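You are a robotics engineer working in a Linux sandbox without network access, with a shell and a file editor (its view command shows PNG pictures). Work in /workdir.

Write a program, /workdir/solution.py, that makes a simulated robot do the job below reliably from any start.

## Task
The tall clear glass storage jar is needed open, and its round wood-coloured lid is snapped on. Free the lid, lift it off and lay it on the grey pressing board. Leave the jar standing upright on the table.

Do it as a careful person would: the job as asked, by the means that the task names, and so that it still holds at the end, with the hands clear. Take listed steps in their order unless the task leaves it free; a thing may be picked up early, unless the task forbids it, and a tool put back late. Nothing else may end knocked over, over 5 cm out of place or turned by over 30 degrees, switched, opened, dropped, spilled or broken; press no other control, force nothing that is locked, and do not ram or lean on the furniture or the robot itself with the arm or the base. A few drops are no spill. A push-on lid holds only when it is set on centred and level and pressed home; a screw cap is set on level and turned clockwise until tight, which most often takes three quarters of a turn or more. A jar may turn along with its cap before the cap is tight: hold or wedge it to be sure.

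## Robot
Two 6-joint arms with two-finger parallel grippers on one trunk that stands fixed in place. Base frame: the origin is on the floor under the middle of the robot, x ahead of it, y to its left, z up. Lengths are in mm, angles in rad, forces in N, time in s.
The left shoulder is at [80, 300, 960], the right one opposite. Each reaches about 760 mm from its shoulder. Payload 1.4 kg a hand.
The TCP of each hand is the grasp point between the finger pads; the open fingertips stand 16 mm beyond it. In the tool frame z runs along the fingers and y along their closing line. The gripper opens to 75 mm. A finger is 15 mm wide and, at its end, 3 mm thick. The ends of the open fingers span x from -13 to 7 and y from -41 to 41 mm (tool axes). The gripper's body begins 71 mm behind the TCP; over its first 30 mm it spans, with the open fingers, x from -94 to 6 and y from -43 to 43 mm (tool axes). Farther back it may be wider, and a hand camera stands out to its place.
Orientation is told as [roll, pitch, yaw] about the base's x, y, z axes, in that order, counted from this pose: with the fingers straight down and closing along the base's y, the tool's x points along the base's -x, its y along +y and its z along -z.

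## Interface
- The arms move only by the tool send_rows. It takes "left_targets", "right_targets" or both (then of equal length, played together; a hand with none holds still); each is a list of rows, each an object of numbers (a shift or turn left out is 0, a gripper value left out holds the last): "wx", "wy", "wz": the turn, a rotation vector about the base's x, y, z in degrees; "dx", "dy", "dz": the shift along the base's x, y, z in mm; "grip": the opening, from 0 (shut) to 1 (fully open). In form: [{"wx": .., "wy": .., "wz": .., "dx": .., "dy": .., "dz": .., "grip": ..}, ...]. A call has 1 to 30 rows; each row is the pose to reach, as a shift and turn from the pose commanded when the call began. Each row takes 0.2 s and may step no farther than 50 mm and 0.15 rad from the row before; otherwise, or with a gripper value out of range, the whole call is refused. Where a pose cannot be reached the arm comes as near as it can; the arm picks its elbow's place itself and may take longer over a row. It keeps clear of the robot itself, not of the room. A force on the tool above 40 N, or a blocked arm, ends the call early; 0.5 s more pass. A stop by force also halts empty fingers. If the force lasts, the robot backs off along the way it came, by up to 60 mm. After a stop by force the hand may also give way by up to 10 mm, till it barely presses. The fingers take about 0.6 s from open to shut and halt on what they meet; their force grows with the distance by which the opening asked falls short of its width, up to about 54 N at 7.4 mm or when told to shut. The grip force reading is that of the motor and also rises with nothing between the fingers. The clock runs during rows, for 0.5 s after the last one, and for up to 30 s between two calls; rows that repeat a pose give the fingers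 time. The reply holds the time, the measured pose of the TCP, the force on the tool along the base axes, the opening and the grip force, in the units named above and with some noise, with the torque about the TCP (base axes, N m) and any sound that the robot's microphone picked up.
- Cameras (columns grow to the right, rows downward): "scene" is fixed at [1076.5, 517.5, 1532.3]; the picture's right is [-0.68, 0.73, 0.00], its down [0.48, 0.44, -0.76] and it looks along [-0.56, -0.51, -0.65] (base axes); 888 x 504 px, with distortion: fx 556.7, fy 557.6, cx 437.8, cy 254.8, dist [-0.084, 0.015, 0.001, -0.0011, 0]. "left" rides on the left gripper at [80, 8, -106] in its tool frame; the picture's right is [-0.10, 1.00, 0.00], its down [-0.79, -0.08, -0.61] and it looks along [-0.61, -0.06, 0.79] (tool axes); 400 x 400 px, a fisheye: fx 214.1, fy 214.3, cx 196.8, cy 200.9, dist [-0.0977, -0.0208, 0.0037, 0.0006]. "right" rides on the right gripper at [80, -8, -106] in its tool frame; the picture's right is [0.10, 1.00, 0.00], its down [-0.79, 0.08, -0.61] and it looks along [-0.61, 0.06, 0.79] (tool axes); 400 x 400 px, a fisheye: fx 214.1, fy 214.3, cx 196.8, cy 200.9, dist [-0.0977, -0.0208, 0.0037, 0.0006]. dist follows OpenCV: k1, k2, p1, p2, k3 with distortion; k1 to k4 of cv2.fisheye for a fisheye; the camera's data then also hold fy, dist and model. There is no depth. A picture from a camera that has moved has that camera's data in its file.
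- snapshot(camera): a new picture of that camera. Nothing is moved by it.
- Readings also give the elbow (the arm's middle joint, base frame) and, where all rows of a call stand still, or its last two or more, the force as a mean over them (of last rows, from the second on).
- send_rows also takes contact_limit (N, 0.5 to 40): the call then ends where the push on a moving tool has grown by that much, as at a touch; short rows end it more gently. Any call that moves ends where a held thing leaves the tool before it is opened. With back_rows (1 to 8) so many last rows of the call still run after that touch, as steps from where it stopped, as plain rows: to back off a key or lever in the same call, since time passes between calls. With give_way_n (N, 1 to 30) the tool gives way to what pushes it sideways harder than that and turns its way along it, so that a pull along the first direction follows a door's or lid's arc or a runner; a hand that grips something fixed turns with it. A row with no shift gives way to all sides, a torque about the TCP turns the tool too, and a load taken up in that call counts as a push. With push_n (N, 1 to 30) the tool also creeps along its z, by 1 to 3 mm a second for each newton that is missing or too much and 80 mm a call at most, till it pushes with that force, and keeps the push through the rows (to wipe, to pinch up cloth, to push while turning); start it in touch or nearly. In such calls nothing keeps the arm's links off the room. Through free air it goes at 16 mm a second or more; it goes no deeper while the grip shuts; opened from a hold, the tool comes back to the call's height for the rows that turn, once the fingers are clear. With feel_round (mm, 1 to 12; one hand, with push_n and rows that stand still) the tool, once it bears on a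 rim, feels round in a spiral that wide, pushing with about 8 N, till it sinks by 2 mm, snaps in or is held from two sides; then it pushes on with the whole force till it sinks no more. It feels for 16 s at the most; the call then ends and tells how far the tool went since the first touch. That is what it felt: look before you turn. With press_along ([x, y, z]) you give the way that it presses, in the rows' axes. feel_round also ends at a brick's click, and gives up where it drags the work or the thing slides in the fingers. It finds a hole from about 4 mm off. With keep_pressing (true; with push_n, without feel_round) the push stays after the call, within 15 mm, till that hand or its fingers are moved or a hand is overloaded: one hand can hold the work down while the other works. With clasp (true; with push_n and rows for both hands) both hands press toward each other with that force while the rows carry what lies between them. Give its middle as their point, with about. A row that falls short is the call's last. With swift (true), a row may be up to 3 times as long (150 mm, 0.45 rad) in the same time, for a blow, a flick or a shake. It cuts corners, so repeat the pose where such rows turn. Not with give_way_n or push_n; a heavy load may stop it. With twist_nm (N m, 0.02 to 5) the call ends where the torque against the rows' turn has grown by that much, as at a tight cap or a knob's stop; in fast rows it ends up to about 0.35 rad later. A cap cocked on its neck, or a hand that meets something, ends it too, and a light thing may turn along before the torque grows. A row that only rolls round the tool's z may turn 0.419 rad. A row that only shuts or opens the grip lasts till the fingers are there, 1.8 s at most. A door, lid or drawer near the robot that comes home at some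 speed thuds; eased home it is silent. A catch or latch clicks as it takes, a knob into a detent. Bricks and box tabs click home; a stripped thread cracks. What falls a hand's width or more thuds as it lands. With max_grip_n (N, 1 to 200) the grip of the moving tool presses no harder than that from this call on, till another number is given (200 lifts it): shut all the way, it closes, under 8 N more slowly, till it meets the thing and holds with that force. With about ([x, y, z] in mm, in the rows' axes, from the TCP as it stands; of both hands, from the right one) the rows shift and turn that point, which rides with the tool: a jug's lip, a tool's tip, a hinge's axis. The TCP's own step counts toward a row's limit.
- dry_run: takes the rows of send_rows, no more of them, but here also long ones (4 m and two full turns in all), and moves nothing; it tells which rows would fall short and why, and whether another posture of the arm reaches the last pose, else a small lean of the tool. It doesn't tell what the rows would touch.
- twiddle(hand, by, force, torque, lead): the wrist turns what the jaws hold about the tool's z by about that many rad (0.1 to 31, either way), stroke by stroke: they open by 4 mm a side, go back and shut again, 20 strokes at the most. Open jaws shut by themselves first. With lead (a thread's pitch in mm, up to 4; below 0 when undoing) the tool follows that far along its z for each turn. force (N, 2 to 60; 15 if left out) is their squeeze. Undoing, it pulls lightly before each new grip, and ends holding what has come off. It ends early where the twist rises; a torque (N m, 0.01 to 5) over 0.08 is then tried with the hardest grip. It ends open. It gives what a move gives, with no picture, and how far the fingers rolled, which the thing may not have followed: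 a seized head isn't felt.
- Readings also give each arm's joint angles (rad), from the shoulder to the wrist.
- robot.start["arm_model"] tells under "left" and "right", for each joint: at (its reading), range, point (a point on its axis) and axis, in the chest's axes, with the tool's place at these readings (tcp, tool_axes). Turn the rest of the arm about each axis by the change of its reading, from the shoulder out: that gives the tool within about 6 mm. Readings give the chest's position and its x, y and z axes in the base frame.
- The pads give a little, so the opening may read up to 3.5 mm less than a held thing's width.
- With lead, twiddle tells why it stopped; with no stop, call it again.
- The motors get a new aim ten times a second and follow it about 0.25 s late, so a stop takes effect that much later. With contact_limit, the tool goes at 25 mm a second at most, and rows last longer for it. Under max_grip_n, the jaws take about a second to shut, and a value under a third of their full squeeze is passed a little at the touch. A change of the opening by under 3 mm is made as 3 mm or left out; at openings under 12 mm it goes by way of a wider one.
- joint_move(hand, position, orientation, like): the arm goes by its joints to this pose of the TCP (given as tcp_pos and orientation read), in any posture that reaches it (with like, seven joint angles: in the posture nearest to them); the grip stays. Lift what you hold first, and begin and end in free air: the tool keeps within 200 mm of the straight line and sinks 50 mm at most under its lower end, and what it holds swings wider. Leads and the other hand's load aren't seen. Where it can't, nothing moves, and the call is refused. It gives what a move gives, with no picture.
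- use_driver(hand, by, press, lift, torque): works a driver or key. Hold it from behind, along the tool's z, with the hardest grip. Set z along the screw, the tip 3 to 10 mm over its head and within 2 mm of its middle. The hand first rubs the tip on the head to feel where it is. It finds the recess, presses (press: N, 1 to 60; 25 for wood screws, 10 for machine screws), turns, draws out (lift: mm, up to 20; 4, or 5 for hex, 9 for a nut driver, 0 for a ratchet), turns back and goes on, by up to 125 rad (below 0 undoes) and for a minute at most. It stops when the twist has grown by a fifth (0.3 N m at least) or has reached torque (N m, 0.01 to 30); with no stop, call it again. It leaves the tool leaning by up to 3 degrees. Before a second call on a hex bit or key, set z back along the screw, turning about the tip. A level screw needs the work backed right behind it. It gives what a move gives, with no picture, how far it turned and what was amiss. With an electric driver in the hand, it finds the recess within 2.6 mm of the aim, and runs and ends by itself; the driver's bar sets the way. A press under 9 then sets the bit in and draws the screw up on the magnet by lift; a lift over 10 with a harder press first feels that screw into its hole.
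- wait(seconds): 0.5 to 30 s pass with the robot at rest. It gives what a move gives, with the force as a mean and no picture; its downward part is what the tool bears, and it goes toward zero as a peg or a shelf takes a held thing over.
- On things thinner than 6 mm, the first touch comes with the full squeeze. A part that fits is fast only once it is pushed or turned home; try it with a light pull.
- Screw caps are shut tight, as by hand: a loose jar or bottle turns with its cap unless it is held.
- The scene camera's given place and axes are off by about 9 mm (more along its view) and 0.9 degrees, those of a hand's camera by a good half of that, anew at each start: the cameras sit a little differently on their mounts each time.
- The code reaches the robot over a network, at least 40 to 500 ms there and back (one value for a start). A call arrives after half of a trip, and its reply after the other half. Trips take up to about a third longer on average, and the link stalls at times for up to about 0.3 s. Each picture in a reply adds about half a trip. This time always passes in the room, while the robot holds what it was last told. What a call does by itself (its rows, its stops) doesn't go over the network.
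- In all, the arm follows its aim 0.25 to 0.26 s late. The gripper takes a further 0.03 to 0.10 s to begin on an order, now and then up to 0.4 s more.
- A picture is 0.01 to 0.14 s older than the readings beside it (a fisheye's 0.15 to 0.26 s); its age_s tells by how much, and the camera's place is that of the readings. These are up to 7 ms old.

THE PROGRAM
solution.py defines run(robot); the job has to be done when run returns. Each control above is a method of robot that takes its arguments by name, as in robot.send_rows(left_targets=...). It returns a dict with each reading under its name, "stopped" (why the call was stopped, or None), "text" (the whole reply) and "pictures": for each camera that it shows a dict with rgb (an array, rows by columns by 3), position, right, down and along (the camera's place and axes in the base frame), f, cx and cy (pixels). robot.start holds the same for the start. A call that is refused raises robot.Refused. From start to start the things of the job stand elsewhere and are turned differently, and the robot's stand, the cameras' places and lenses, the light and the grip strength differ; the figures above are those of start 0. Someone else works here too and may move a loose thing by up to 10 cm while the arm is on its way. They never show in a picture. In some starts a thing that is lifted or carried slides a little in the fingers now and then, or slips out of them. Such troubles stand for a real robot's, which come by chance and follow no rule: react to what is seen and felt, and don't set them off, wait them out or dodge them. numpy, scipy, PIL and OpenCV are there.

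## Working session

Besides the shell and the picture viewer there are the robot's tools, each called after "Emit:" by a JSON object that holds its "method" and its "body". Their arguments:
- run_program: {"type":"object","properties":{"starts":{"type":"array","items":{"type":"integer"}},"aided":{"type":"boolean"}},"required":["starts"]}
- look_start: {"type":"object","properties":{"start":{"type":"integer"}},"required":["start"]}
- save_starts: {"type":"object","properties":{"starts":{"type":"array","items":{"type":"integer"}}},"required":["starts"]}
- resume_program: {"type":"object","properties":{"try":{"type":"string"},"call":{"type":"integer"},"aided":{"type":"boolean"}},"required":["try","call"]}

Start 0 reads:
clock: 0.0
left_tcp_pos: [306.0, 298.2, 1025.8]
left_orientation: [-0.007, -0.002, -0.009]
left_force: [-0.5, 0.5, -0.1]
left_ft_torque: [0.0, -0.01, 0.0]
left_gripper_width: 75.0
left_finger_force: 0.1
left_joint angles: [0.003, 0.08, 0.0, 1.56, 1.499, 1.564, -0.003]
left_elbow: [100.9, 300.0, 1223.0]
right_tcp_pos: [316.5, -235.0, 1025.2]
right_orientation: [0.009, -0.002, 0.0]
right_force: [-0.1, -0.6, -0.2]
right_ft_torque: [0.02, -0.02, -0.01]
right_gripper_width: 75.0
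right_finger_force: 0.0
right_joint angles: [0.209, 0.147, 0.0, 1.487, 1.504, 1.564, 0.209]
right_elbow: [117.0, -288.1, 1221.2]
chest position: [-0.1, -0.1, 959.9]
chest axes: [[1.0, -0.0002, 0.0], [0.0002, 1.0, 0.0], [0.0, 0.0, 1.0]]
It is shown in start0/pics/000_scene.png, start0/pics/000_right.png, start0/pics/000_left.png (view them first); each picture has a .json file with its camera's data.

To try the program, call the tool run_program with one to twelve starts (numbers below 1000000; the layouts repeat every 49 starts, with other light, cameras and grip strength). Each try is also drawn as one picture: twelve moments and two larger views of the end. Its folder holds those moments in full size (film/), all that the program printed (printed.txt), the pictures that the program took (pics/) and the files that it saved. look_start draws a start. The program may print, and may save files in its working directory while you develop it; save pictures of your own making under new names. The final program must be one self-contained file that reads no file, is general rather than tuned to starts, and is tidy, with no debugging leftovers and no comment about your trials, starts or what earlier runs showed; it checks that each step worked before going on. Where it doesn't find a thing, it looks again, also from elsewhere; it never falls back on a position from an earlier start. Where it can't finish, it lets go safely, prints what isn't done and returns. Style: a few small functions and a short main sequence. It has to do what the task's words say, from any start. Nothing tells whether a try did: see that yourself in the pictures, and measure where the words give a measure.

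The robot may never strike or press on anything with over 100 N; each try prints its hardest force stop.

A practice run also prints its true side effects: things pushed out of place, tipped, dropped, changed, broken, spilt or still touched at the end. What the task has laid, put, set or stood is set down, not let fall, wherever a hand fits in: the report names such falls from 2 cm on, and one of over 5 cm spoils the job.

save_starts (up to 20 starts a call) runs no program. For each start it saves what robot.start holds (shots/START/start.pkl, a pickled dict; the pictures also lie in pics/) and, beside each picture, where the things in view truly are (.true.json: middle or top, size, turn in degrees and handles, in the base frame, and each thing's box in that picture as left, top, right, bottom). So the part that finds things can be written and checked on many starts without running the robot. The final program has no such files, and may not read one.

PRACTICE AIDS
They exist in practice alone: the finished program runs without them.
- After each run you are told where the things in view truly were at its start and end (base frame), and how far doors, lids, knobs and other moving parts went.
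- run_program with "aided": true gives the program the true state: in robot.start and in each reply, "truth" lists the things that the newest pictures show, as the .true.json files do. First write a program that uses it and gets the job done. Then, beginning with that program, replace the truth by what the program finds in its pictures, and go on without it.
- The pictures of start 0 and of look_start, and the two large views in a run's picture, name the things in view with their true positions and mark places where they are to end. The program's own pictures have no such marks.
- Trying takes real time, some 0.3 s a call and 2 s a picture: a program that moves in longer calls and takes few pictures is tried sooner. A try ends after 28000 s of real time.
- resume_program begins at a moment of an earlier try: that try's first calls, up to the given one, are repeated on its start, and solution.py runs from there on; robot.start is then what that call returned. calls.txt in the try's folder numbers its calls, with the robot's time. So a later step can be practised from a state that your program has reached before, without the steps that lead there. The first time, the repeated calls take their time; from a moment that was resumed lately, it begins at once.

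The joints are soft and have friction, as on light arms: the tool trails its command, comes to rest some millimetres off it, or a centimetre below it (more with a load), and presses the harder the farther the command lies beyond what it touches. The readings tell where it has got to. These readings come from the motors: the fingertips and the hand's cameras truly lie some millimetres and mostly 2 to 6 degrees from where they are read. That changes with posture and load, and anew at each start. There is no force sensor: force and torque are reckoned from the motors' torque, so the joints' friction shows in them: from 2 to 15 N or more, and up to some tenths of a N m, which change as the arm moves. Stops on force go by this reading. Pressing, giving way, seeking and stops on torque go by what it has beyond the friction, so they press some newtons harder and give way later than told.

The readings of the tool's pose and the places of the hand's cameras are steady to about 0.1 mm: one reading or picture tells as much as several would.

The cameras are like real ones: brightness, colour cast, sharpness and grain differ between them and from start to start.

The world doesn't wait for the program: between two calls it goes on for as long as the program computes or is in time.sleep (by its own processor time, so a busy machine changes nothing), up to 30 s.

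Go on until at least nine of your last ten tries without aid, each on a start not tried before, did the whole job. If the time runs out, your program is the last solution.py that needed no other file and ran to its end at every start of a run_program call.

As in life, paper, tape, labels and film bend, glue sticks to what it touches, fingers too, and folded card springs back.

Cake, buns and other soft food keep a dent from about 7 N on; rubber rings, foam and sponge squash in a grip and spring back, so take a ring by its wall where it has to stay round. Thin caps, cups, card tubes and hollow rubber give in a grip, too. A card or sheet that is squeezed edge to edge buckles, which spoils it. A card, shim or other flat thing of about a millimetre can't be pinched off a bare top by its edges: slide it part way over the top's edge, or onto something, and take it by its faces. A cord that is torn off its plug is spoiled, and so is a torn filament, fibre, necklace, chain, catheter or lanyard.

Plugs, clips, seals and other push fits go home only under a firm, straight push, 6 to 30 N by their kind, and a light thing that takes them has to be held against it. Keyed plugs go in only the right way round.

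```bash
cd /workdir; ls -laR . | head -50; for f in start0/pics/*.json; do echo $f; cat $f; echo; done; nproc; python3 -c "import cv2, scipy, numpy; print(cv2.__version__, scipy.__version__, numpy.__version__)"; python3 --version
```

```text
.:
total 16
drwxr-xr-x  4 agent agent 4096 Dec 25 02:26 .
drwxr-xr-x 22 root  root  4096 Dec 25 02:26 ..
drwxr-xr-x  2 agent agent 4096 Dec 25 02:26 pics
drwxr-xr-x  3 agent agent 4096 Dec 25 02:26 start0

./pics:
total 8
drwxr-xr-x 2 agent agent 4096 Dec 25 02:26 .
drwxr-xr-x 4 agent agent 4096 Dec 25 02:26 ..

./start0:
total 12
drwxr-xr-x 3 agent agent 4096 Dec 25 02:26 .
drwxr-xr-x 4 agent agent 4096 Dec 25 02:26 ..
drwxr-xr-x 2 agent agent 4096 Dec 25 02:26 pics

./start0/pics:
total 920
drwxr-xr-x 2 agent agent   4096 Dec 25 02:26 .
drwxr-xr-x 3 agent agent   4096 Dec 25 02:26 ..
-rw-r--r-- 1 agent agent    274 Jan  1  1970 000_left.json
-rw-r--r-- 1 agent agent 198196 Jan  1  1970 000_left.png
-rw-r--r-- 1 agent agent    274 Jan  1  1970 000_right.json
-rw-r--r-- 1 agent agent 186514 Jan  1  1970 000_right.png
-rw-r--r-- 1 agent agent    271 Jan  1  1970 000_scene.json
-rw-r--r-- 1 agent agent 529105 Jan  1  1970 000_scene.png
start0/pics/000_left.json
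{"position": [226.6, 306.8, 1132.4], "right": [0.1059, 0.9944, -0.0066], "down": [0.7845, -0.0795, 0.6151], "along": [0.611, -0.0703, -0.7884], "f": 214.1, "cx": 196.8, "cy": 200.9, "fy": 214.3, "dist": [-0.0977, -0.0208, 0.0037, 0.0006], "model": "fisheye", "age_s": 0.193}
start0/pics/000_right.json
{"position": [237.5, -243.3, 1130.9], "right": [-0.0968, 0.9953, 0.0065], "down": [0.7858, 0.0725, 0.6143], "along": [0.6109, 0.0646, -0.7891], "f": 214.1, "cx": 196.8, "cy": 200.9, "fy": 214.3, "dist": [-0.0977, -0.0208, 0.0037, 0.0006], "model": "fisheye", "age_s": 0.247}
start0/pics/000_scene.json
{"position": [1076.5, 517.5, 1532.3], "right": [-0.679, 0.7342, 0.0], "down": [0.4787, 0.4427, -0.7582], "along": [-0.5567, -0.5148, -0.652], "f": 556.7, "cx": 437.8, "cy": 254.8, "fy": 557.6, "dist": [-0.084, 0.015, 0.001, -0.0011, 0], "model": "radial", "age_s": 0.091}
2
4.12.0 1.16.1 2.3.5
Python 3.13.15
```

View /workdir/start0/pics/000_scene.png

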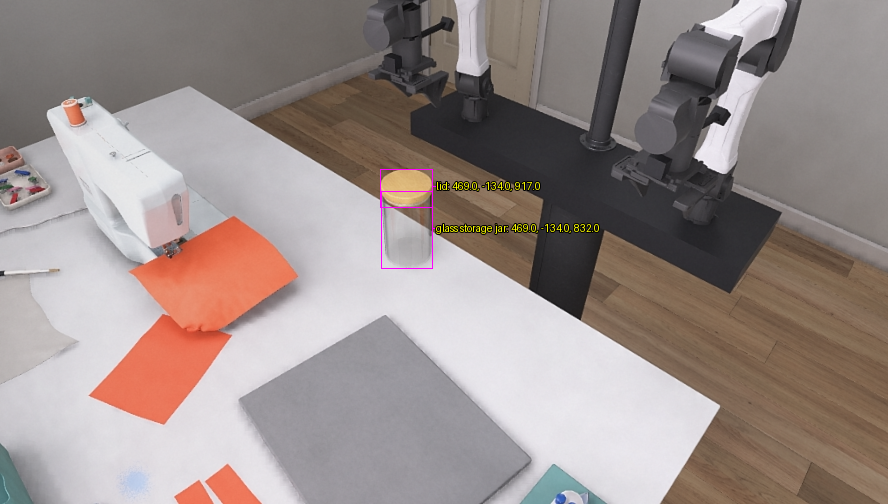

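View /workdir/start0/pics/000_right.png

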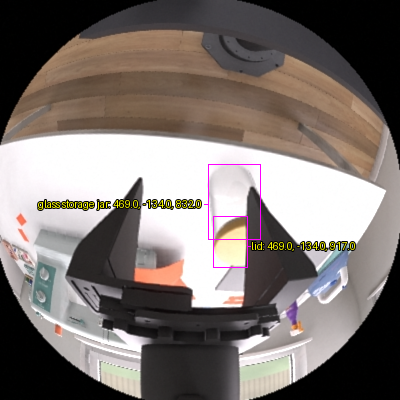

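View /workdir/start0/pics/000_left.png

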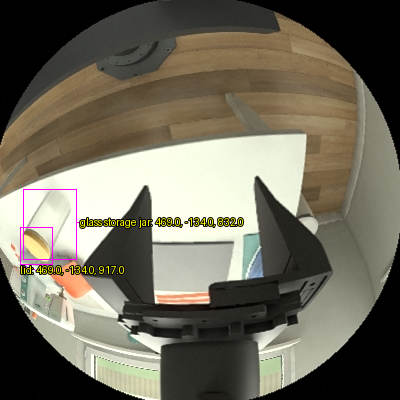

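Emit:
{"method": "save_starts", "body": {"starts": [0,1,2,3,4,5,6,7,8,9,10,11,12,13,14,15,16,17,18,19]}}

```text
shots/0: start.pkl, pics/000_scene.true.json, pics/000_right.true.json, pics/000_left.true.json
shots/1: start.pkl, pics/000_scene.true.json, pics/000_right.true.json, pics/000_left.true.json
shots/2: start.pkl, pics/000_scene.true.json, pics/000_right.true.json, pics/000_left.true.json
shots/3: start.pkl, pics/000_scene.true.json, pics/000_right.true.json, pics/000_left.true.json
shots/4: start.pkl, pics/000_scene.true.json, pics/000_right.true.json, pics/000_left.true.json
shots/5: start.pkl, pics/000_scene.true.json, pics/000_right.true.json, pics/000_left.true.json
shots/6: start.pkl, pics/000_scene.true.json, pics/000_right.true.json, pics/000_left.true.json
shots/7: start.pkl, pics/000_scene.true.json, pics/000_right.true.json, pics/000_left.true.json
shots/8: start.pkl, pics/000_scene.true.json, pics/000_right.true.json, pics/000_left.true.json
shots/9: start.pkl, pics/000_scene.true.json, pics/000_right.true.json, pics/000_left.true.json
shots/10: start.pkl, pics/000_scene.true.json, pics/000_right.true.json, pics/000_left.true.json
shots/11: start.pkl, pics/000_scene.true.json, pics/000_right.true.json, pics/000_left.true.json
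shots/12: start.pkl, pics/000_scene.true.json, pics/000_right.true.json, pics/000_left.true.json
shots/13: start.pkl, pics/000_scene.true.json, pics/000_right.true.json, pics/000_left.true.json
shots/14: start.pkl, pics/000_scene.true.json, pics/000_right.true.json, pics/000_left.true.json
shots/15: start.pkl, pics/000_scene.true.json, pics/000_right.true.json, pics/000_left.true.json
shots/16: start.pkl, pics/000_scene.true.json, pics/000_right.true.json, pics/000_left.true.json
shots/17: start.pkl, pics/000_scene.true.json, pics/000_right.true.json, pics/000_left.true.json
shots/18: start.pkl, pics/000_scene.true.json, pics/000_right.true.json, pics/000_left.true.json
shots/19: start.pkl, pics/000_scene.true.json, pics/000_right.true.json, pics/000_left.true.json
```

```bash
cd /workdir; ls shots/0 shots/0/pics; cat shots/0/pics/000_scene.true.json; echo; python3 -c "
import pickle,pprint
d=pickle.load(open('shots/0/start.pkl','rb'))
for k,v in d.items():
    if k=='pictures':
        for c,p in v.items():
            print(c,{a:(b if a!='rgb' else b.shape) for a,b in p.items()})
    else:
        print(k); pprint.pprint(v,width=160)
"
for i in $(seq 0 19); do echo $i; cat shots/$i/pics/000_scene.true.json; echo; done
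```

```text
shots/0:
pics
start.pkl

shots/0/pics:
000_left.json
000_left.png
000_left.true.json
000_right.json
000_right.png
000_right.true.json
000_scene.json
000_scene.png
000_scene.true.json
{"time_s": 0.0, "things": [{"name": "glass storage jar", "centre": [469.0, -134.0, 832.0], "size": [100.0, 100.0, 164.0], "yaw": 67.0, "tilt": 0, "foot_top_z": [750.0, 914.0], "box": [381, 191, 432, 268]}, {"name": "pressing board", "top": [803.0, 134.0, 761.0], "size": [370.0, 290.0], "yaw": 82.0}, {"name": "lid", "centre": [469.0, -134.0, 917.0], "size": [100.0, 100.0, 25.0], "yaw": 67.0, "tilt": 0, "foot_top_z": [904.0, 930.0], "box": [380, 169, 432, 207]}]}
stopped
None
text
('clock: 0.0\n'
 'left_tcp_pos: [306.0, 298.2, 1025.8]\n'
 'left_orientation: [-0.007, -0.002, -0.009]\n'
 'left_force: [-0.5, 0.5, -0.1]\n'
 'left_ft_torque: [0.0, -0.01, 0.0]\n'
 'left_gripper_width: 75.0\n'
 'left_finger_force: 0.1\n'
 'left_joint angles: [0.003, 0.08, 0.0, 1.56, 1.499, 1.564, -0.003]\n'
 'left_elbow: [100.9, 300.0, 1223.0]\n'
 'right_tcp_pos: [316.5, -235.0, 1025.2]\n'
 'right_orientation: [0.009, -0.002, 0.0]\n'
 'right_force: [-0.1, -0.6, -0.2]\n'
 'right_ft_torque: [0.02, -0.02, -0.01]\n'
 'right_gripper_width: 75.0\n'
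 'right_finger_force: 0.0\n'
 'right_joint angles: [0.209, 0.147, 0.0, 1.487, 1.504, 1.564, 0.209]\n'
 'right_elbow: [117.0, -288.1, 1221.2]\n'
 'chest position: [-0.1, -0.1, 959.9]\n'
 'chest axes: [[1.0, -0.0002, 0.0], [0.0002, 1.0, 0.0], [0.0, 0.0, 1.0]]')
clock
0.0
left_tcp_pos
[306.0, 298.2, 1025.8]
left_orientation
[-0.007, -0.002, -0.009]
left_force
[-0.5, 0.5, -0.1]
left_ft_torque
[0.0, -0.01, 0.0]
left_gripper_width
75.0
left_finger_force
0.1
left_joint angles
[0.003, 0.08, 0.0, 1.56, 1.499, 1.564, -0.003]
left_elbow
[100.9, 300.0, 1223.0]
right_tcp_pos
[316.5, -235.0, 1025.2]
right_orientation
[0.009, -0.002, 0.0]
right_force
[-0.1, -0.6, -0.2]
right_ft_torque
[0.02, -0.02, -0.01]
right_gripper_width
75.0
right_finger_force
0.0
right_joint angles
[0.209, 0.147, 0.0, 1.487, 1.504, 1.564, 0.209]
right_elbow
[117.0, -288.1, 1221.2]
chest position
[-0.1, -0.1, 959.9]
chest axes
[[1.0, -0.0002, 0.0], [0.0002, 1.0, 0.0], [0.0, 0.0, 1.0]]
scene {'position': array([1076.5,  517.5, 1532.3]), 'right': array([-0.679 ,  0.7342,  0.    ]), 'down': array([ 0.4787,  0.4427, -0.7582]), 'along': array([-0.5567, -0.5148, -0.652 ]), 'f': 556.7, 'cx': 437.8, 'cy': 254.8, 'fy': 557.6, 'dist': array([-0.084 ,  0.015 ,  0.001 , -0.0011,  0.    ]), 'model': 'radial', 'age_s': 0.091, 'rgb': (504, 888, 3)}
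right {'position': array([ 237.5, -243.3, 1130.9]), 'right': array([-0.0968,  0.9953,  0.0065]), 'down': array([0.7858, 0.0725, 0.6143]), 'along': array([ 0.6109,  0.0646, -0.7891]), 'f': 214.1, 'cx': 196.8, 'cy': 200.9, 'fy': 214.3, 'dist': array([-0.0977, -0.0208,  0.0037,  0.0006]), 'model': 'fisheye', 'age_s': 0.247, 'rgb': (400, 400, 3)}
left {'position': array([ 226.6,  306.8, 1132.4]), 'right': array([ 0.1059,  0.9944, -0.0066]), 'down': array([ 0.7845, -0.0795,  0.6151]), 'along': array([ 0.611 , -0.0703, -0.7884]), 'f': 214.1, 'cx': 196.8, 'cy': 200.9, 'fy': 214.3, 'dist': array([-0.0977, -0.0208,  0.0037,  0.0006]), 'model': 'fisheye', 'age_s': 0.193, 'rgb': (400, 400, 3)}
arm_model
{'left': {'at': [0.00401, 0.07976, 0.0, 1.56032, 1.49906, 1.56469, -0.00419],
          'axis': [[0.0, 0.0, -1.0],
                   [0.0041, 1.0, 0.0],
                   [0.0, 0.0, 0.0],
                   [0.0041, 1.0, 0.0],
                   [0.0041, 1.0, 0.0],
                   [1.0, -0.0041, 0.0024],
                   [-0.0024, 0.0062, 1.0]],
          'point': [[60.0, 300.0, -40.9],
                    [80.0, 299.9, 0.0],
                    [80.0, 299.9, 0.0],
                    [101.0, 299.8, 263.2],
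                    [349.6, 298.8, 306.1],
                    [389.3, 298.7, 232.2],
                    [349.9, 298.6, 196.8]],
          'range': [[-2.58309, 3.01942], [-1.53589, 2.05949], [0.0, 0.0], [0.03491, 3.05433], [-1.53589, 1.53589], [0.03491, 3.10669], [-2.05949, 2.05949]],
          'slides': [False, False, False, False, False, False, False],
          'tcp': [306.2, 298.1, 65.7],
          'tool_axes': [[-1.0, 0.0082, -0.0024], [0.0082, 0.9999, -0.0062], [0.0024, -0.0062, -1.0]]},
 'right': {'at': [0.20909, 0.14713, 0.0, 1.48667, 1.50482, 1.56347, 0.20961],
           'axis': [[0.0, 0.0, 1.0],
                    [-0.2076, 0.9782, 0.0],
                    [0.0, 0.0, 0.0],
                    [-0.2076, 0.9782, 0.0],
                    [-0.2076, 0.9782, 0.0],
                    [-0.9782, -0.2076, -0.0031],
                    [0.0015, 0.0079, -1.0]],
           'point': [[60.0, -300.0, -40.9],
                     [79.6, -295.8, 0.0],
                     [79.6, -295.8, 0.0],
                     [117.4, -287.8, 261.1],
                     [360.3, -236.3, 305.6],
                     [399.2, -228.0, 231.8],
                     [360.6, -236.0, 196.3]],
           'range': [[-2.58309, 3.01942], [-1.53589, 2.05949], [0.0, 0.0], [0.03491, 3.05433], [-1.53589, 1.53589], [0.03491, 3.10669], [-2.05949, 2.05949]],
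           'slides': [False, False, False, False, False, False, False],
           'tcp': [316.8, -234.9, 65.3],
           'tool_axes': [[-1.0, 0.0005, -0.0015], [0.0005, 1.0, 0.0079], [0.0015, 0.0079, -1.0]]}}
0
{"time_s": 0.0, "things": [{"name": "glass storage jar", "centre": [469.0, -134.0, 832.0], "size": [100.0, 100.0, 164.0], "yaw": 67.0, "tilt": 0, "foot_top_z": [750.0, 914.0], "box": [381, 191, 432, 268]}, {"name": "pressing board", "top": [803.0, 134.0, 761.0], "size": [370.0, 290.0], "yaw": 82.0}, {"name": "lid", "centre": [469.0, -134.0, 917.0], "size": [100.0, 100.0, 25.0], "yaw": 67.0, "tilt": 0, "foot_top_z": [904.0, 930.0], "box": [380, 169, 432, 207]}]}
1
{"time_s": 0.0, "things": [{"name": "glass storage jar", "centre": [421.0, -18.0, 832.0], "size": [100.0, 100.0, 164.0], "yaw": -84.0, "tilt": 0, "foot_top_z": [750.0, 914.0], "box": [372, 199, 420, 263]}, {"name": "pressing board", "top": [777.0, 113.0, 761.0], "size": [370.0, 290.0], "yaw": -89.0}, {"name": "lid", "centre": [421.0, -18.0, 917.0], "size": [100.0, 100.0, 25.0], "yaw": -84.0, "tilt": 0, "foot_top_z": [904.0, 930.0], "box": [372, 178, 418, 213]}]}
2
{"time_s": 0.0, "things": [{"name": "glass storage jar", "centre": [469.0, 110.0, 832.0], "size": [100.0, 100.0, 164.0], "yaw": -10.0, "tilt": 0, "foot_top_z": [750.0, 914.0], "box": [389, 188, 443, 268]}, {"name": "pressing board", "top": [754.0, 145.0, 761.0], "size": [370.0, 290.0], "yaw": -86.0}, {"name": "lid", "centre": [469.0, 110.0, 917.0], "size": [100.0, 100.0, 25.0], "yaw": -10.0, "tilt": 0, "foot_top_z": [904.0, 930.0], "box": [389, 166, 443, 204]}, {"name": "accessory drawer", "centre": [686.0, -417.0, 778.0], "handles": [[655.0, -417.0, 772.0]], "moves": "slides", "axis": [-1.0, 0.0, 0.0], "now": 0.0, "shut_open": [0.0, 56.0]},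 {"name": "upper basket panel", "centre": [764.0, -306.0, 822.0], "corners": [[885.0, -404.0, 839.0], [859.0, -247.0, 777.0], [646.0, -209.0, 789.0], [652.0, -413.0, 833.0]], "top_z": 845.0, "own_corners": [[646.0, -209.0, 789.0], [652.0, -413.0, 833.0], [885.0, -404.0, 839.0], [857.0, -258.0, 762.0]], "lies_open": 0.89, "box": [357, 416, 449, 529]}, {"name": "reverse button", "centre": [762.0, -437.0, 968.0], "handles": [[760.0, -437.0, 967.0]], "moves": "slides", "axis": [0.99, 0.0, 0.16], "now": -0.0, "shut_open": [0.0, 2.0]}, {"name": "start and stop button", "centre": [767.0, -440.0, 936.0], "handles": [[766.0, -440.0, 935.0]], "moves": "slides", "axis": [0.99, 0.0, 0.16], "now": -0.0, "shut_open": [0.0, 2.0]}, {"name": "needle up and down button", "centre": [759.0, -437.0, 989.0], "handles": [[757.0, -437.0, 989.0]], "moves": "slides", "axis": [0.99, 0.0, 0.16], "now": -0.0, "shut_open": [0.0, 2.0]}, {"name": "presser foot", "centre": [805.0, -399.0, 852.0], "moves": "slides", "axis": [0.0, 0.0, 1.0], "now": 1.0, "shut_open": [0.0, 9.0]}, {"name": "speed slider", "centre": [753.0, -494.0, 1004.0], "handles": [[751.0, -494.0, 1004.0]], "moves": "slides", "axis": [0.0, -1.0, 0.0], "now": 0.0, "shut_open": [0.0, 42.0]}]}
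3
{"time_s": 0.0, "things": [{"name": "glass storage jar", "centre": [517.0, 28.0, 832.0], "size": [100.0, 100.0, 164.0], "yaw": -18.0, "tilt": 0, "foot_top_z": [750.0, 914.0], "box": [401, 218, 447, 276]}, {"name": "pressing board", "top": [792.0, 94.0, 761.0], "size": [370.0, 290.0], "yaw": -84.0}, {"name": "lid", "centre": [517.0, 28.0, 917.0], "size": [100.0, 100.0, 25.0], "yaw": -18.0, "tilt": 0, "foot_top_z": [904.0, 930.0], "box": [401, 193, 447, 233]}]}
4
{"time_s": 0.0, "things": [{"name": "glass storage jar", "centre": [392.0, 7.0, 832.0], "size": [100.0, 100.0, 164.0], "yaw": 94.0, "tilt": 0, "foot_top_z": [750.0, 914.0], "box": [483, 218, 546, 308]}, {"name": "pressing board", "top": [760.0, 160.0, 761.0], "size": [370.0, 290.0], "yaw": -90.0}, {"name": "lid", "centre": [392.0, 7.0, 917.0], "size": [100.0, 100.0, 25.0], "yaw": 94.0, "tilt": 0, "foot_top_z": [904.0, 930.0], "box": [488, 196, 547, 235]}]}
5
{"time_s": 0.0, "things": [{"name": "glass storage jar", "centre": [575.0, 111.0, 832.0], "size": [100.0, 100.0, 164.0], "yaw": 61.0, "tilt": 0, "foot_top_z": [750.0, 914.0], "box": [432, 203, 487, 282]}, {"name": "pressing board", "top": [810.0, 160.0, 761.0], "size": [370.0, 290.0], "yaw": -90.0}, {"name": "lid", "centre": [575.0, 111.0, 917.0], "size": [100.0, 100.0, 25.0], "yaw": 61.0, "tilt": 0, "foot_top_z": [904.0, 930.0], "box": [433, 177, 488, 217]}]}
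6
{"time_s": 0.0, "things": [{"name": "glass storage jar", "centre": [441.0, 7.0, 832.0], "size": [100.0, 100.0, 164.0], "yaw": 56.0, "tilt": 0, "foot_top_z": [750.0, 914.0], "box": [419, 214, 477, 296]}, {"name": "pressing board", "top": [710.0, 110.0, 761.0], "size": [370.0, 290.0], "yaw": -90.0}, {"name": "lid", "centre": [441.0, 7.0, 917.0], "size": [100.0, 100.0, 25.0], "yaw": 56.0, "tilt": 0, "foot_top_z": [904.0, 930.0], "box": [419, 187, 477, 233]}]}
7
{"time_s": 0.0, "things": [{"name": "glass storage jar", "centre": [424.0, -30.0, 832.0], "size": [100.0, 100.0, 164.0], "yaw": -117.0, "tilt": 0, "foot_top_z": [750.0, 914.0], "box": [438, 202, 495, 275]}, {"name": "pressing board", "top": [740.0, 100.0, 761.0], "size": [370.0, 290.0], "yaw": 100.0}, {"name": "lid", "centre": [424.0, -30.0, 917.0], "size": [100.0, 100.0, 25.0], "yaw": -117.0, "tilt": 0, "foot_top_z": [904.0, 930.0], "box": [438, 174, 495, 224]}]}
8
{"time_s": 0.0, "things": [{"name": "glass storage jar", "centre": [460.0, 24.0, 832.0], "size": [100.0, 100.0, 164.0], "yaw": -111.0, "tilt": 0, "foot_top_z": [750.0, 914.0], "box": [373, 194, 421, 260]}, {"name": "pressing board", "top": [761.0, 180.0, 761.0], "size": [370.0, 290.0], "yaw": 70.0}, {"name": "lid", "centre": [460.0, 24.0, 917.0], "size": [100.0, 100.0, 25.0], "yaw": -111.0, "tilt": 0, "foot_top_z": [904.0, 930.0], "box": [372, 175, 419, 210]}]}
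9
{"time_s": 0.0, "things": [{"name": "glass storage jar", "centre": [526.0, -25.0, 832.0], "size": [100.0, 100.0, 164.0], "yaw": 7.0, "tilt": 0, "foot_top_z": [750.0, 914.0], "box": [360, 227, 414, 297]}, {"name": "pressing board", "top": [767.0, 134.0, 761.0], "size": [370.0, 290.0], "yaw": 90.0}, {"name": "lid", "centre": [526.0, -25.0, 917.0], "size": [100.0, 100.0, 25.0], "yaw": 7.0, "tilt": 0, "foot_top_z": [904.0, 930.0], "box": [359, 199, 413, 243]}]}
10
{"time_s": 0.0, "things": [{"name": "glass storage jar", "centre": [371.0, -51.0, 832.0], "size": [100.0, 100.0, 164.0], "yaw": 2.0, "tilt": 0, "foot_top_z": [750.0, 914.0], "box": [434, 230, 502, 310]}, {"name": "pressing board", "top": [754.0, 125.0, 761.0], "size": [370.0, 290.0], "yaw": -95.0}, {"name": "lid", "centre": [371.0, -51.0, 917.0], "size": [100.0, 100.0, 25.0], "yaw": 2.0, "tilt": 0, "foot_top_z": [904.0, 930.0], "box": [434, 197, 503, 257]}]}
11
{"time_s": 0.0, "things": [{"name": "glass storage jar", "centre": [462.0, -39.0, 832.0], "size": [100.0, 100.0, 164.0], "yaw": -63.0, "tilt": 0, "foot_top_z": [750.0, 914.0], "box": [352, 185, 405, 254]}, {"name": "pressing board", "top": [801.0, 92.0, 761.0], "size": [370.0, 290.0], "yaw": -90.0}, {"name": "lid", "centre": [462.0, -39.0, 917.0], "size": [100.0, 100.0, 25.0], "yaw": -63.0, "tilt": 0, "foot_top_z": [904.0, 930.0], "box": [352, 160, 403, 200]}]}
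12
{"time_s": 0.0, "things": [{"name": "glass storage jar", "centre": [485.0, 51.0, 832.0], "size": [100.0, 100.0, 164.0], "yaw": 172.0, "tilt": 0, "foot_top_z": [750.0, 914.0], "box": [413, 263, 465, 341]}, {"name": "pressing board", "top": [766.0, 104.0, 761.0], "size": [370.0, 290.0], "yaw": -89.0}, {"name": "lid", "centre": [485.0, 51.0, 917.0], "size": [100.0, 100.0, 25.0], "yaw": 172.0, "tilt": 0, "foot_top_z": [904.0, 930.0], "box": [413, 240, 465, 278]}]}
13
{"time_s": 0.0, "things": [{"name": "glass storage jar", "centre": [477.0, -92.0, 832.0], "size": [100.0, 100.0, 164.0], "yaw": -34.0, "tilt": 0, "foot_top_z": [750.0, 914.0], "box": [318, 216, 375, 289]}, {"name": "pressing board", "top": [751.0, 194.0, 761.0], "size": [370.0, 290.0], "yaw": -93.0}, {"name": "lid", "centre": [477.0, -92.0, 917.0], "size": [100.0, 100.0, 25.0], "yaw": -34.0, "tilt": 0, "foot_top_z": [904.0, 930.0], "box": [316, 195, 368, 236]}]}
14
{"time_s": 0.0, "things": [{"name": "glass storage jar", "centre": [437.0, -43.0, 832.0], "size": [100.0, 100.0, 164.0], "yaw": -116.0, "tilt": 0, "foot_top_z": [750.0, 914.0], "box": [388, 221, 442, 301]}, {"name": "pressing board", "top": [688.0, 103.0, 761.0], "size": [370.0, 290.0], "yaw": -95.0}, {"name": "lid", "centre": [437.0, -43.0, 917.0], "size": [100.0, 100.0, 25.0], "yaw": -116.0, "tilt": 0, "foot_top_z": [904.0, 930.0], "box": [388, 198, 442, 238]}]}
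15
{"time_s": 0.0, "things": [{"name": "glass storage jar", "centre": [351.0, -100.0, 832.0], "size": [100.0, 100.0, 164.0], "yaw": 167.0, "tilt": 0, "foot_top_z": [750.0, 914.0], "box": [343, 195, 395, 264]}, {"name": "pressing board", "top": [669.0, 70.0, 761.0], "size": [370.0, 290.0], "yaw": 174.0}, {"name": "lid", "centre": [351.0, -100.0, 917.0], "size": [100.0, 100.0, 25.0], "yaw": 167.0, "tilt": 0, "foot_top_z": [904.0, 930.0], "box": [343, 174, 390, 207]}]}
16
{"time_s": 0.0, "things": [{"name": "glass storage jar", "centre": [396.0, 78.0, 832.0], "size": [100.0, 100.0, 164.0], "yaw": 36.0, "tilt": 0, "foot_top_z": [750.0, 914.0], "box": [451, 186, 498, 259]}, {"name": "pressing board", "top": [749.0, 153.0, 761.0], "size": [370.0, 290.0], "yaw": 0.0}, {"name": "lid", "centre": [396.0, 78.0, 917.0], "size": [100.0, 100.0, 25.0], "yaw": 36.0, "tilt": 0, "foot_top_z": [904.0, 930.0], "box": [452, 169, 499, 199]}, {"name": "accessory drawer", "centre": [686.0, -417.0, 778.0], "handles": [[655.0, -417.0, 772.0]], "moves": "slides", "axis": [-1.0, 0.0, 0.0], "now": 0.0, "shut_open": [0.0, 56.0]}, {"name": "lower basket panel", "centre": [764.0, -307.0, 821.0], "corners": [[885.0, -406.0, 837.0], [859.0, -247.0, 777.0], [646.0, -210.0, 789.0], [652.0, -414.0, 832.0]], "top_z": 845.0, "own_corners": [[646.0, -210.0, 789.0], [652.0, -414.0, 832.0], [885.0, -406.0, 837.0], [853.0, -264.0, 770.0]], "lies_open": 0.89, "box": [165, 352, 283, 406]}, {"name": "upper basket panel", "centre": [764.0, -306.0, 822.0], "corners": [[885.0, -404.0, 839.0], [859.0, -247.0, 777.0], [646.0, -209.0, 789.0], [652.0, -413.0, 833.0]], "top_z": 845.0, "own_corners": [[646.0, -209.0, 789.0], [652.0, -413.0, 833.0], [885.0, -404.0, 839.0], [857.0, -258.0, 762.0]], "lies_open": 0.89, "box": [164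, 287, 332, 408]}, {"name": "reverse button", "centre": [762.0, -437.0, 968.0], "handles": [[760.0, -437.0, 967.0]], "moves": "slides", "axis": [0.99, 0.0, 0.16], "now": -0.0, "shut_open": [0.0, 2.0]}, {"name": "start and stop button", "centre": [767.0, -440.0, 936.0], "handles": [[766.0, -440.0, 935.0]], "moves": "slides", "axis": [0.99, 0.0, 0.16], "now": -0.0, "shut_open": [0.0, 2.0]}, {"name": "needle up and down button", "centre": [759.0, -437.0, 989.0], "handles": [[757.0, -437.0, 989.0]], "moves": "slides", "axis": [0.99, 0.0, 0.16], "now": -0.0, "shut_open": [0.0, 2.0]}, {"name": "presser foot", "centre": [805.0, -399.0, 852.0], "moves": "slides", "axis": [0.0, 0.0, 1.0], "now": 1.0, "shut_open": [0.0, 9.0], "box": [181, 337, 203, 355]}, {"name": "speed slider", "centre": [753.0, -494.0, 1004.0], "handles": [[751.0, -494.0, 1004.0]], "moves": "slides", "axis": [0.0, -1.0, 0.0], "now": 0.0, "shut_open": [0.0, 42.0]}]}
17
{"time_s": 0.0, "things": [{"name": "glass storage jar", "centre": [448.0, -139.0, 832.0], "size": [100.0, 100.0, 164.0], "yaw": 151.0, "tilt": 0, "foot_top_z": [750.0, 914.0], "box": [376, 202, 432, 274]}, {"name": "pressing board", "top": [663.0, 176.0, 761.0], "size": [370.0, 290.0], "yaw": 175.0}, {"name": "lid", "centre": [448.0, -139.0, 917.0], "size": [100.0, 100.0, 25.0], "yaw": 151.0, "tilt": 0, "foot_top_z": [904.0, 930.0], "box": [376, 174, 432, 222]}]}
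18
{"time_s": 0.0, "things": [{"name": "glass storage jar", "centre": [362.0, 67.0, 832.0], "size": [100.0, 100.0, 164.0], "yaw": 11.0, "tilt": 0, "foot_top_z": [750.0, 914.0], "box": [350, 249, 419, 336]}, {"name": "pressing board", "top": [679.0, 202.0, 761.0], "size": [370.0, 290.0], "yaw": 179.0}, {"name": "lid", "centre": [362.0, 67.0, 917.0], "size": [100.0, 100.0, 25.0], "yaw": 11.0, "tilt": 0, "foot_top_z": [904.0, 930.0], "box": [349, 218, 416, 276]}, {"name": "accessory drawer", "centre": [636.0, -367.0, 778.0], "handles": [[605.0, -367.0, 772.0]], "moves": "slides", "axis": [-1.0, 0.0, 0.0], "now": 0.0, "shut_open": [0.0, 56.0]}, {"name": "upper basket panel", "centre": [714.0, -256.0, 822.0], "corners": [[835.0, -354.0, 839.0], [809.0, -197.0, 777.0], [596.0, -159.0, 789.0], [602.0, -363.0, 833.0]], "top_z": 845.0, "own_corners": [[596.0, -159.0, 789.0], [602.0, -363.0, 833.0], [835.0, -354.0, 839.0], [807.0, -208.0, 762.0]], "lies_open": 0.89, "box": [472, 470, 588, 525]}, {"name": "start and stop button", "centre": [717.0, -390.0, 936.0], "handles": [[716.0, -390.0, 935.0]], "moves": "slides", "axis": [0.99, 0.0, 0.16], "now": -0.0, "shut_open": [0.0, 2.0]}, {"name": "reverse button", "centre": [712.0, -387.0, 968.0], "handles": [[710.0, -387.0, 967.0]], "moves": "slides", "axis": [0.99, 0.0, 0.16], "now": -0.0, "shut_open": [0.0, 2.0]}, {"name": "needle up and down button", "centre": [709.0, -387.0, 989.0], "handles": [[707.0, -387.0, 989.0]], "moves": "slides", "axis": [0.99, 0.0, 0.16], "now": -0.0, "shut_open": [0.0, 2.0]}, {"name": "speed slider", "centre": [703.0, -444.0, 1004.0], "handles": [[701.0, -444.0, 1004.0]], "moves": "slides", "axis": [0.0, -1.0, 0.0], "now": 0.0, "shut_open": [0.0, 42.0]}, {"name": "presser foot", "centre": [755.0, -349.0,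 852.0], "moves": "slides", "axis": [0.0, 0.0, 1.0], "now": 1.0, "shut_open": [0.0, 9.0]}, {"name": "sewing machine", "centre": [707.0, -463.0, 920.0], "size": [450.0, 192.0, 340.0], "yaw": -90.0, "tilt": 0, "foot_top_z": [750.0, 1090.0], "box": [581, 508, 661, 524]}, {"name": "stitch length dial", "centre": [665.0, -611.0, 900.0], "handles": [[658.0, -611.0, 901.0]], "moves": "turns", "axis": [0.98, 0.0, -0.21], "pivot": [672.0, -611.0, 898.0], "now": 60.0, "shut_open": [0.0, 120.0]}, {"name": "stitch dial", "centre": [683.0, -611.0, 984.0], "handles": [[675.0, -611.0, 985.0]], "moves": "turns", "axis": [0.98, 0.0, -0.21], "pivot": [690.0, -611.0, 982.0], "now": 0.0, "shut_open": [0.0, 120.0]}]}
19
{"time_s": 0.0, "things": [{"name": "glass storage jar", "centre": [379.0, 66.0, 832.0], "size": [100.0, 100.0, 164.0], "yaw": 122.0, "tilt": 0, "foot_top_z": [750.0, 914.0], "box": [369, 203, 417, 273]}, {"name": "pressing board", "top": [689.0, 192.0, 761.0], "size": [370.0, 290.0], "yaw": 81.0}, {"name": "lid", "centre": [379.0, 66.0, 917.0], "size": [100.0, 100.0, 25.0], "yaw": 122.0, "tilt": 0, "foot_top_z": [904.0, 930.0], "box": [368, 183, 415, 217]}]}
```

Emit:
{"method": "save_starts", "body": {"starts": [20,21,22,23,24,25,26,27,28,29,30,31,32,33,34,35,36,37,38,39]}}

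```text
shots/20: start.pkl, pics/000_scene.true.json, pics/000_right.true.json, pics/000_left.true.json
shots/21: start.pkl, pics/000_scene.true.json, pics/000_right.true.json, pics/000_left.true.json
shots/22: start.pkl, pics/000_scene.true.json, pics/000_right.true.json, pics/000_left.true.json
shots/23: start.pkl, pics/000_scene.true.json, pics/000_right.true.json, pics/000_left.true.json
shots/24: start.pkl, pics/000_scene.true.json, pics/000_right.true.json, pics/000_left.true.json
shots/25: start.pkl, pics/000_scene.true.json, pics/000_right.true.json, pics/000_left.true.json
shots/26: start.pkl, pics/000_scene.true.json, pics/000_right.true.json, pics/000_left.true.json
shots/27: start.pkl, pics/000_scene.true.json, pics/000_right.true.json, pics/000_left.true.json
shots/28: start.pkl, pics/000_scene.true.json, pics/000_right.true.json, pics/000_left.true.json
shots/29: start.pkl, pics/000_scene.true.json, pics/000_right.true.json, pics/000_left.true.json
shots/30: start.pkl, pics/000_scene.true.json, pics/000_right.true.json, pics/000_left.true.json
shots/31: start.pkl, pics/000_scene.true.json, pics/000_right.true.json, pics/000_left.true.json
shots/32: start.pkl, pics/000_scene.true.json, pics/000_right.true.json, pics/000_left.true.json
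shots/33: start.pkl, pics/000_scene.true.json, pics/000_right.true.json, pics/000_left.true.json
shots/34: start.pkl, pics/000_scene.true.json, pics/000_right.true.json, pics/000_left.true.json
shots/35: start.pkl, pics/000_scene.true.json, pics/000_right.true.json, pics/000_left.true.json
shots/36: start.pkl, pics/000_scene.true.json, pics/000_right.true.json, pics/000_left.true.json
shots/37: start.pkl, pics/000_scene.true.json, pics/000_right.true.json, pics/000_left.true.json
shots/38: start.pkl, pics/000_scene.true.json, pics/000_right.true.json, pics/000_left.true.json
shots/39: start.pkl, pics/000_scene.true.json, pics/000_right.true.json, pics/000_left.true.json
```

```bash
cd /workdir; mkdir -p dev; cat > dev/mont.py <<'E'
import sys, cv2, numpy as np
def mont(files, out, cols, scale=1.0, labels=None):
    ims=[cv2.imread(f) if isinstance(f,str) else f for f in files]
    ims=[cv2.resize(i,None,fx=scale,fy=scale,interpolation=cv2.INTER_AREA if scale<1 else cv2.INTER_CUBIC) for i in ims]
    h=max(i.shape[0] for i in ims); w=max(i.shape[1] for i in ims)
    rows=(len(ims)+cols-1)//cols
    M=np.zeros((rows*h,cols*w,3),np.uint8)
    for k,i in enumerate(ims):
        i=i.copy()
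        if labels: cv2.putText(i,str(labels[k]),(4,18),cv2.FONT_HERSHEY_SIMPLEX,0.6,(0,0,255),2)
        M[k//cols*h:k//cols*h+i.shape[0],k%cols*w:k%cols*w+i.shape[1]]=i
    cv2.imwrite(out,M)
E
python3 -c "
import sys; sys.path.insert(0,'dev')
from mont import mont
mont([f'shots/{i}/pics/000_scene.png' for i in range(20)],'dev/m0.png',4,0.55,list(range(20)))
"
```

```text
(no output)
```

View /workdir/dev/m0.png

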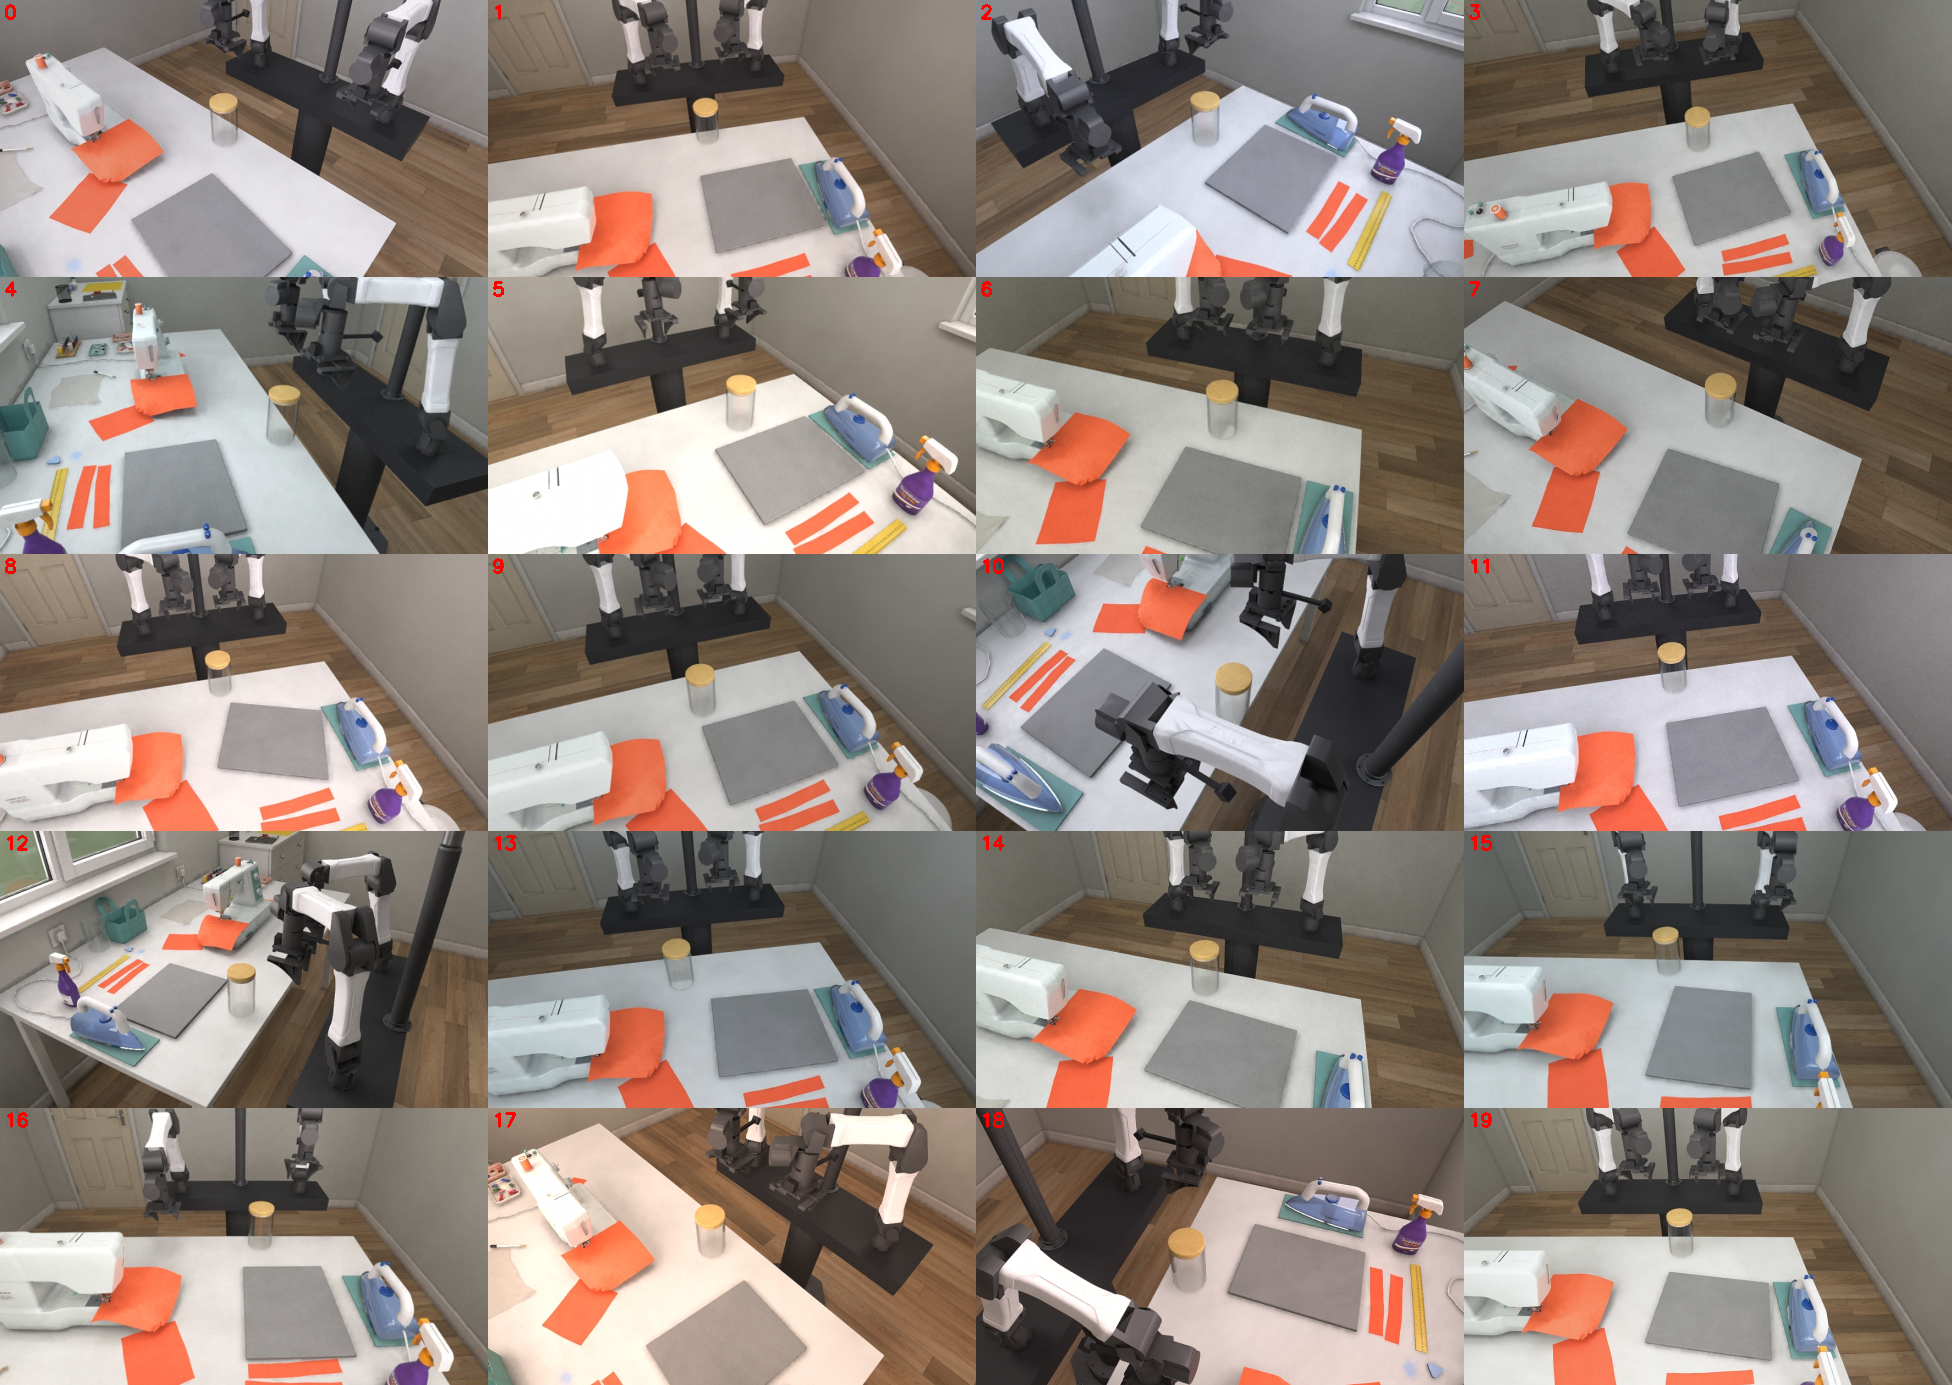

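Emit:
{"method": "save_starts", "body": {"starts": [40,41,42,43,44,45,46,47,48]}}

```text
shots/40: start.pkl, pics/000_scene.true.json, pics/000_right.true.json, pics/000_left.true.json
shots/41: start.pkl, pics/000_scene.true.json, pics/000_right.true.json, pics/000_left.true.json
shots/42: start.pkl, pics/000_scene.true.json, pics/000_right.true.json, pics/000_left.true.json
shots/43: start.pkl, pics/000_scene.true.json, pics/000_right.true.json, pics/000_left.true.json
shots/44: start.pkl, pics/000_scene.true.json, pics/000_right.true.json, pics/000_left.true.json
shots/45: start.pkl, pics/000_scene.true.json, pics/000_right.true.json, pics/000_left.true.json
shots/46: start.pkl, pics/000_scene.true.json, pics/000_right.true.json, pics/000_left.true.json
shots/47: start.pkl, pics/000_scene.true.json, pics/000_right.true.json, pics/000_left.true.json
shots/48: start.pkl, pics/000_scene.true.json, pics/000_right.true.json, pics/000_left.true.json
```

```bash
cd /workdir; python3 -c "
import sys,json,cv2; sys.path.insert(0,'dev')
from mont import mont
ims=[];L=[]
for i in [0,2,4,5,6,7,10,12,17,18,20,21]:
    t=json.load(open(f'shots/{i}/pics/000_scene.true.json'))['things']
    b=[x for x in t if x['name']=='lid'][0]['box']
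    im=cv2.imread(f'shots/{i}/pics/000_scene.png')
    cx=(b[0]+b[2])//2; 
    ims.append(im[b[1]-10:b[1]+130,cx-50:cx+50]);L.append(i)
mont(ims,'dev/m1.png',6,3.2,L)
"
```

```text
(no output)
```

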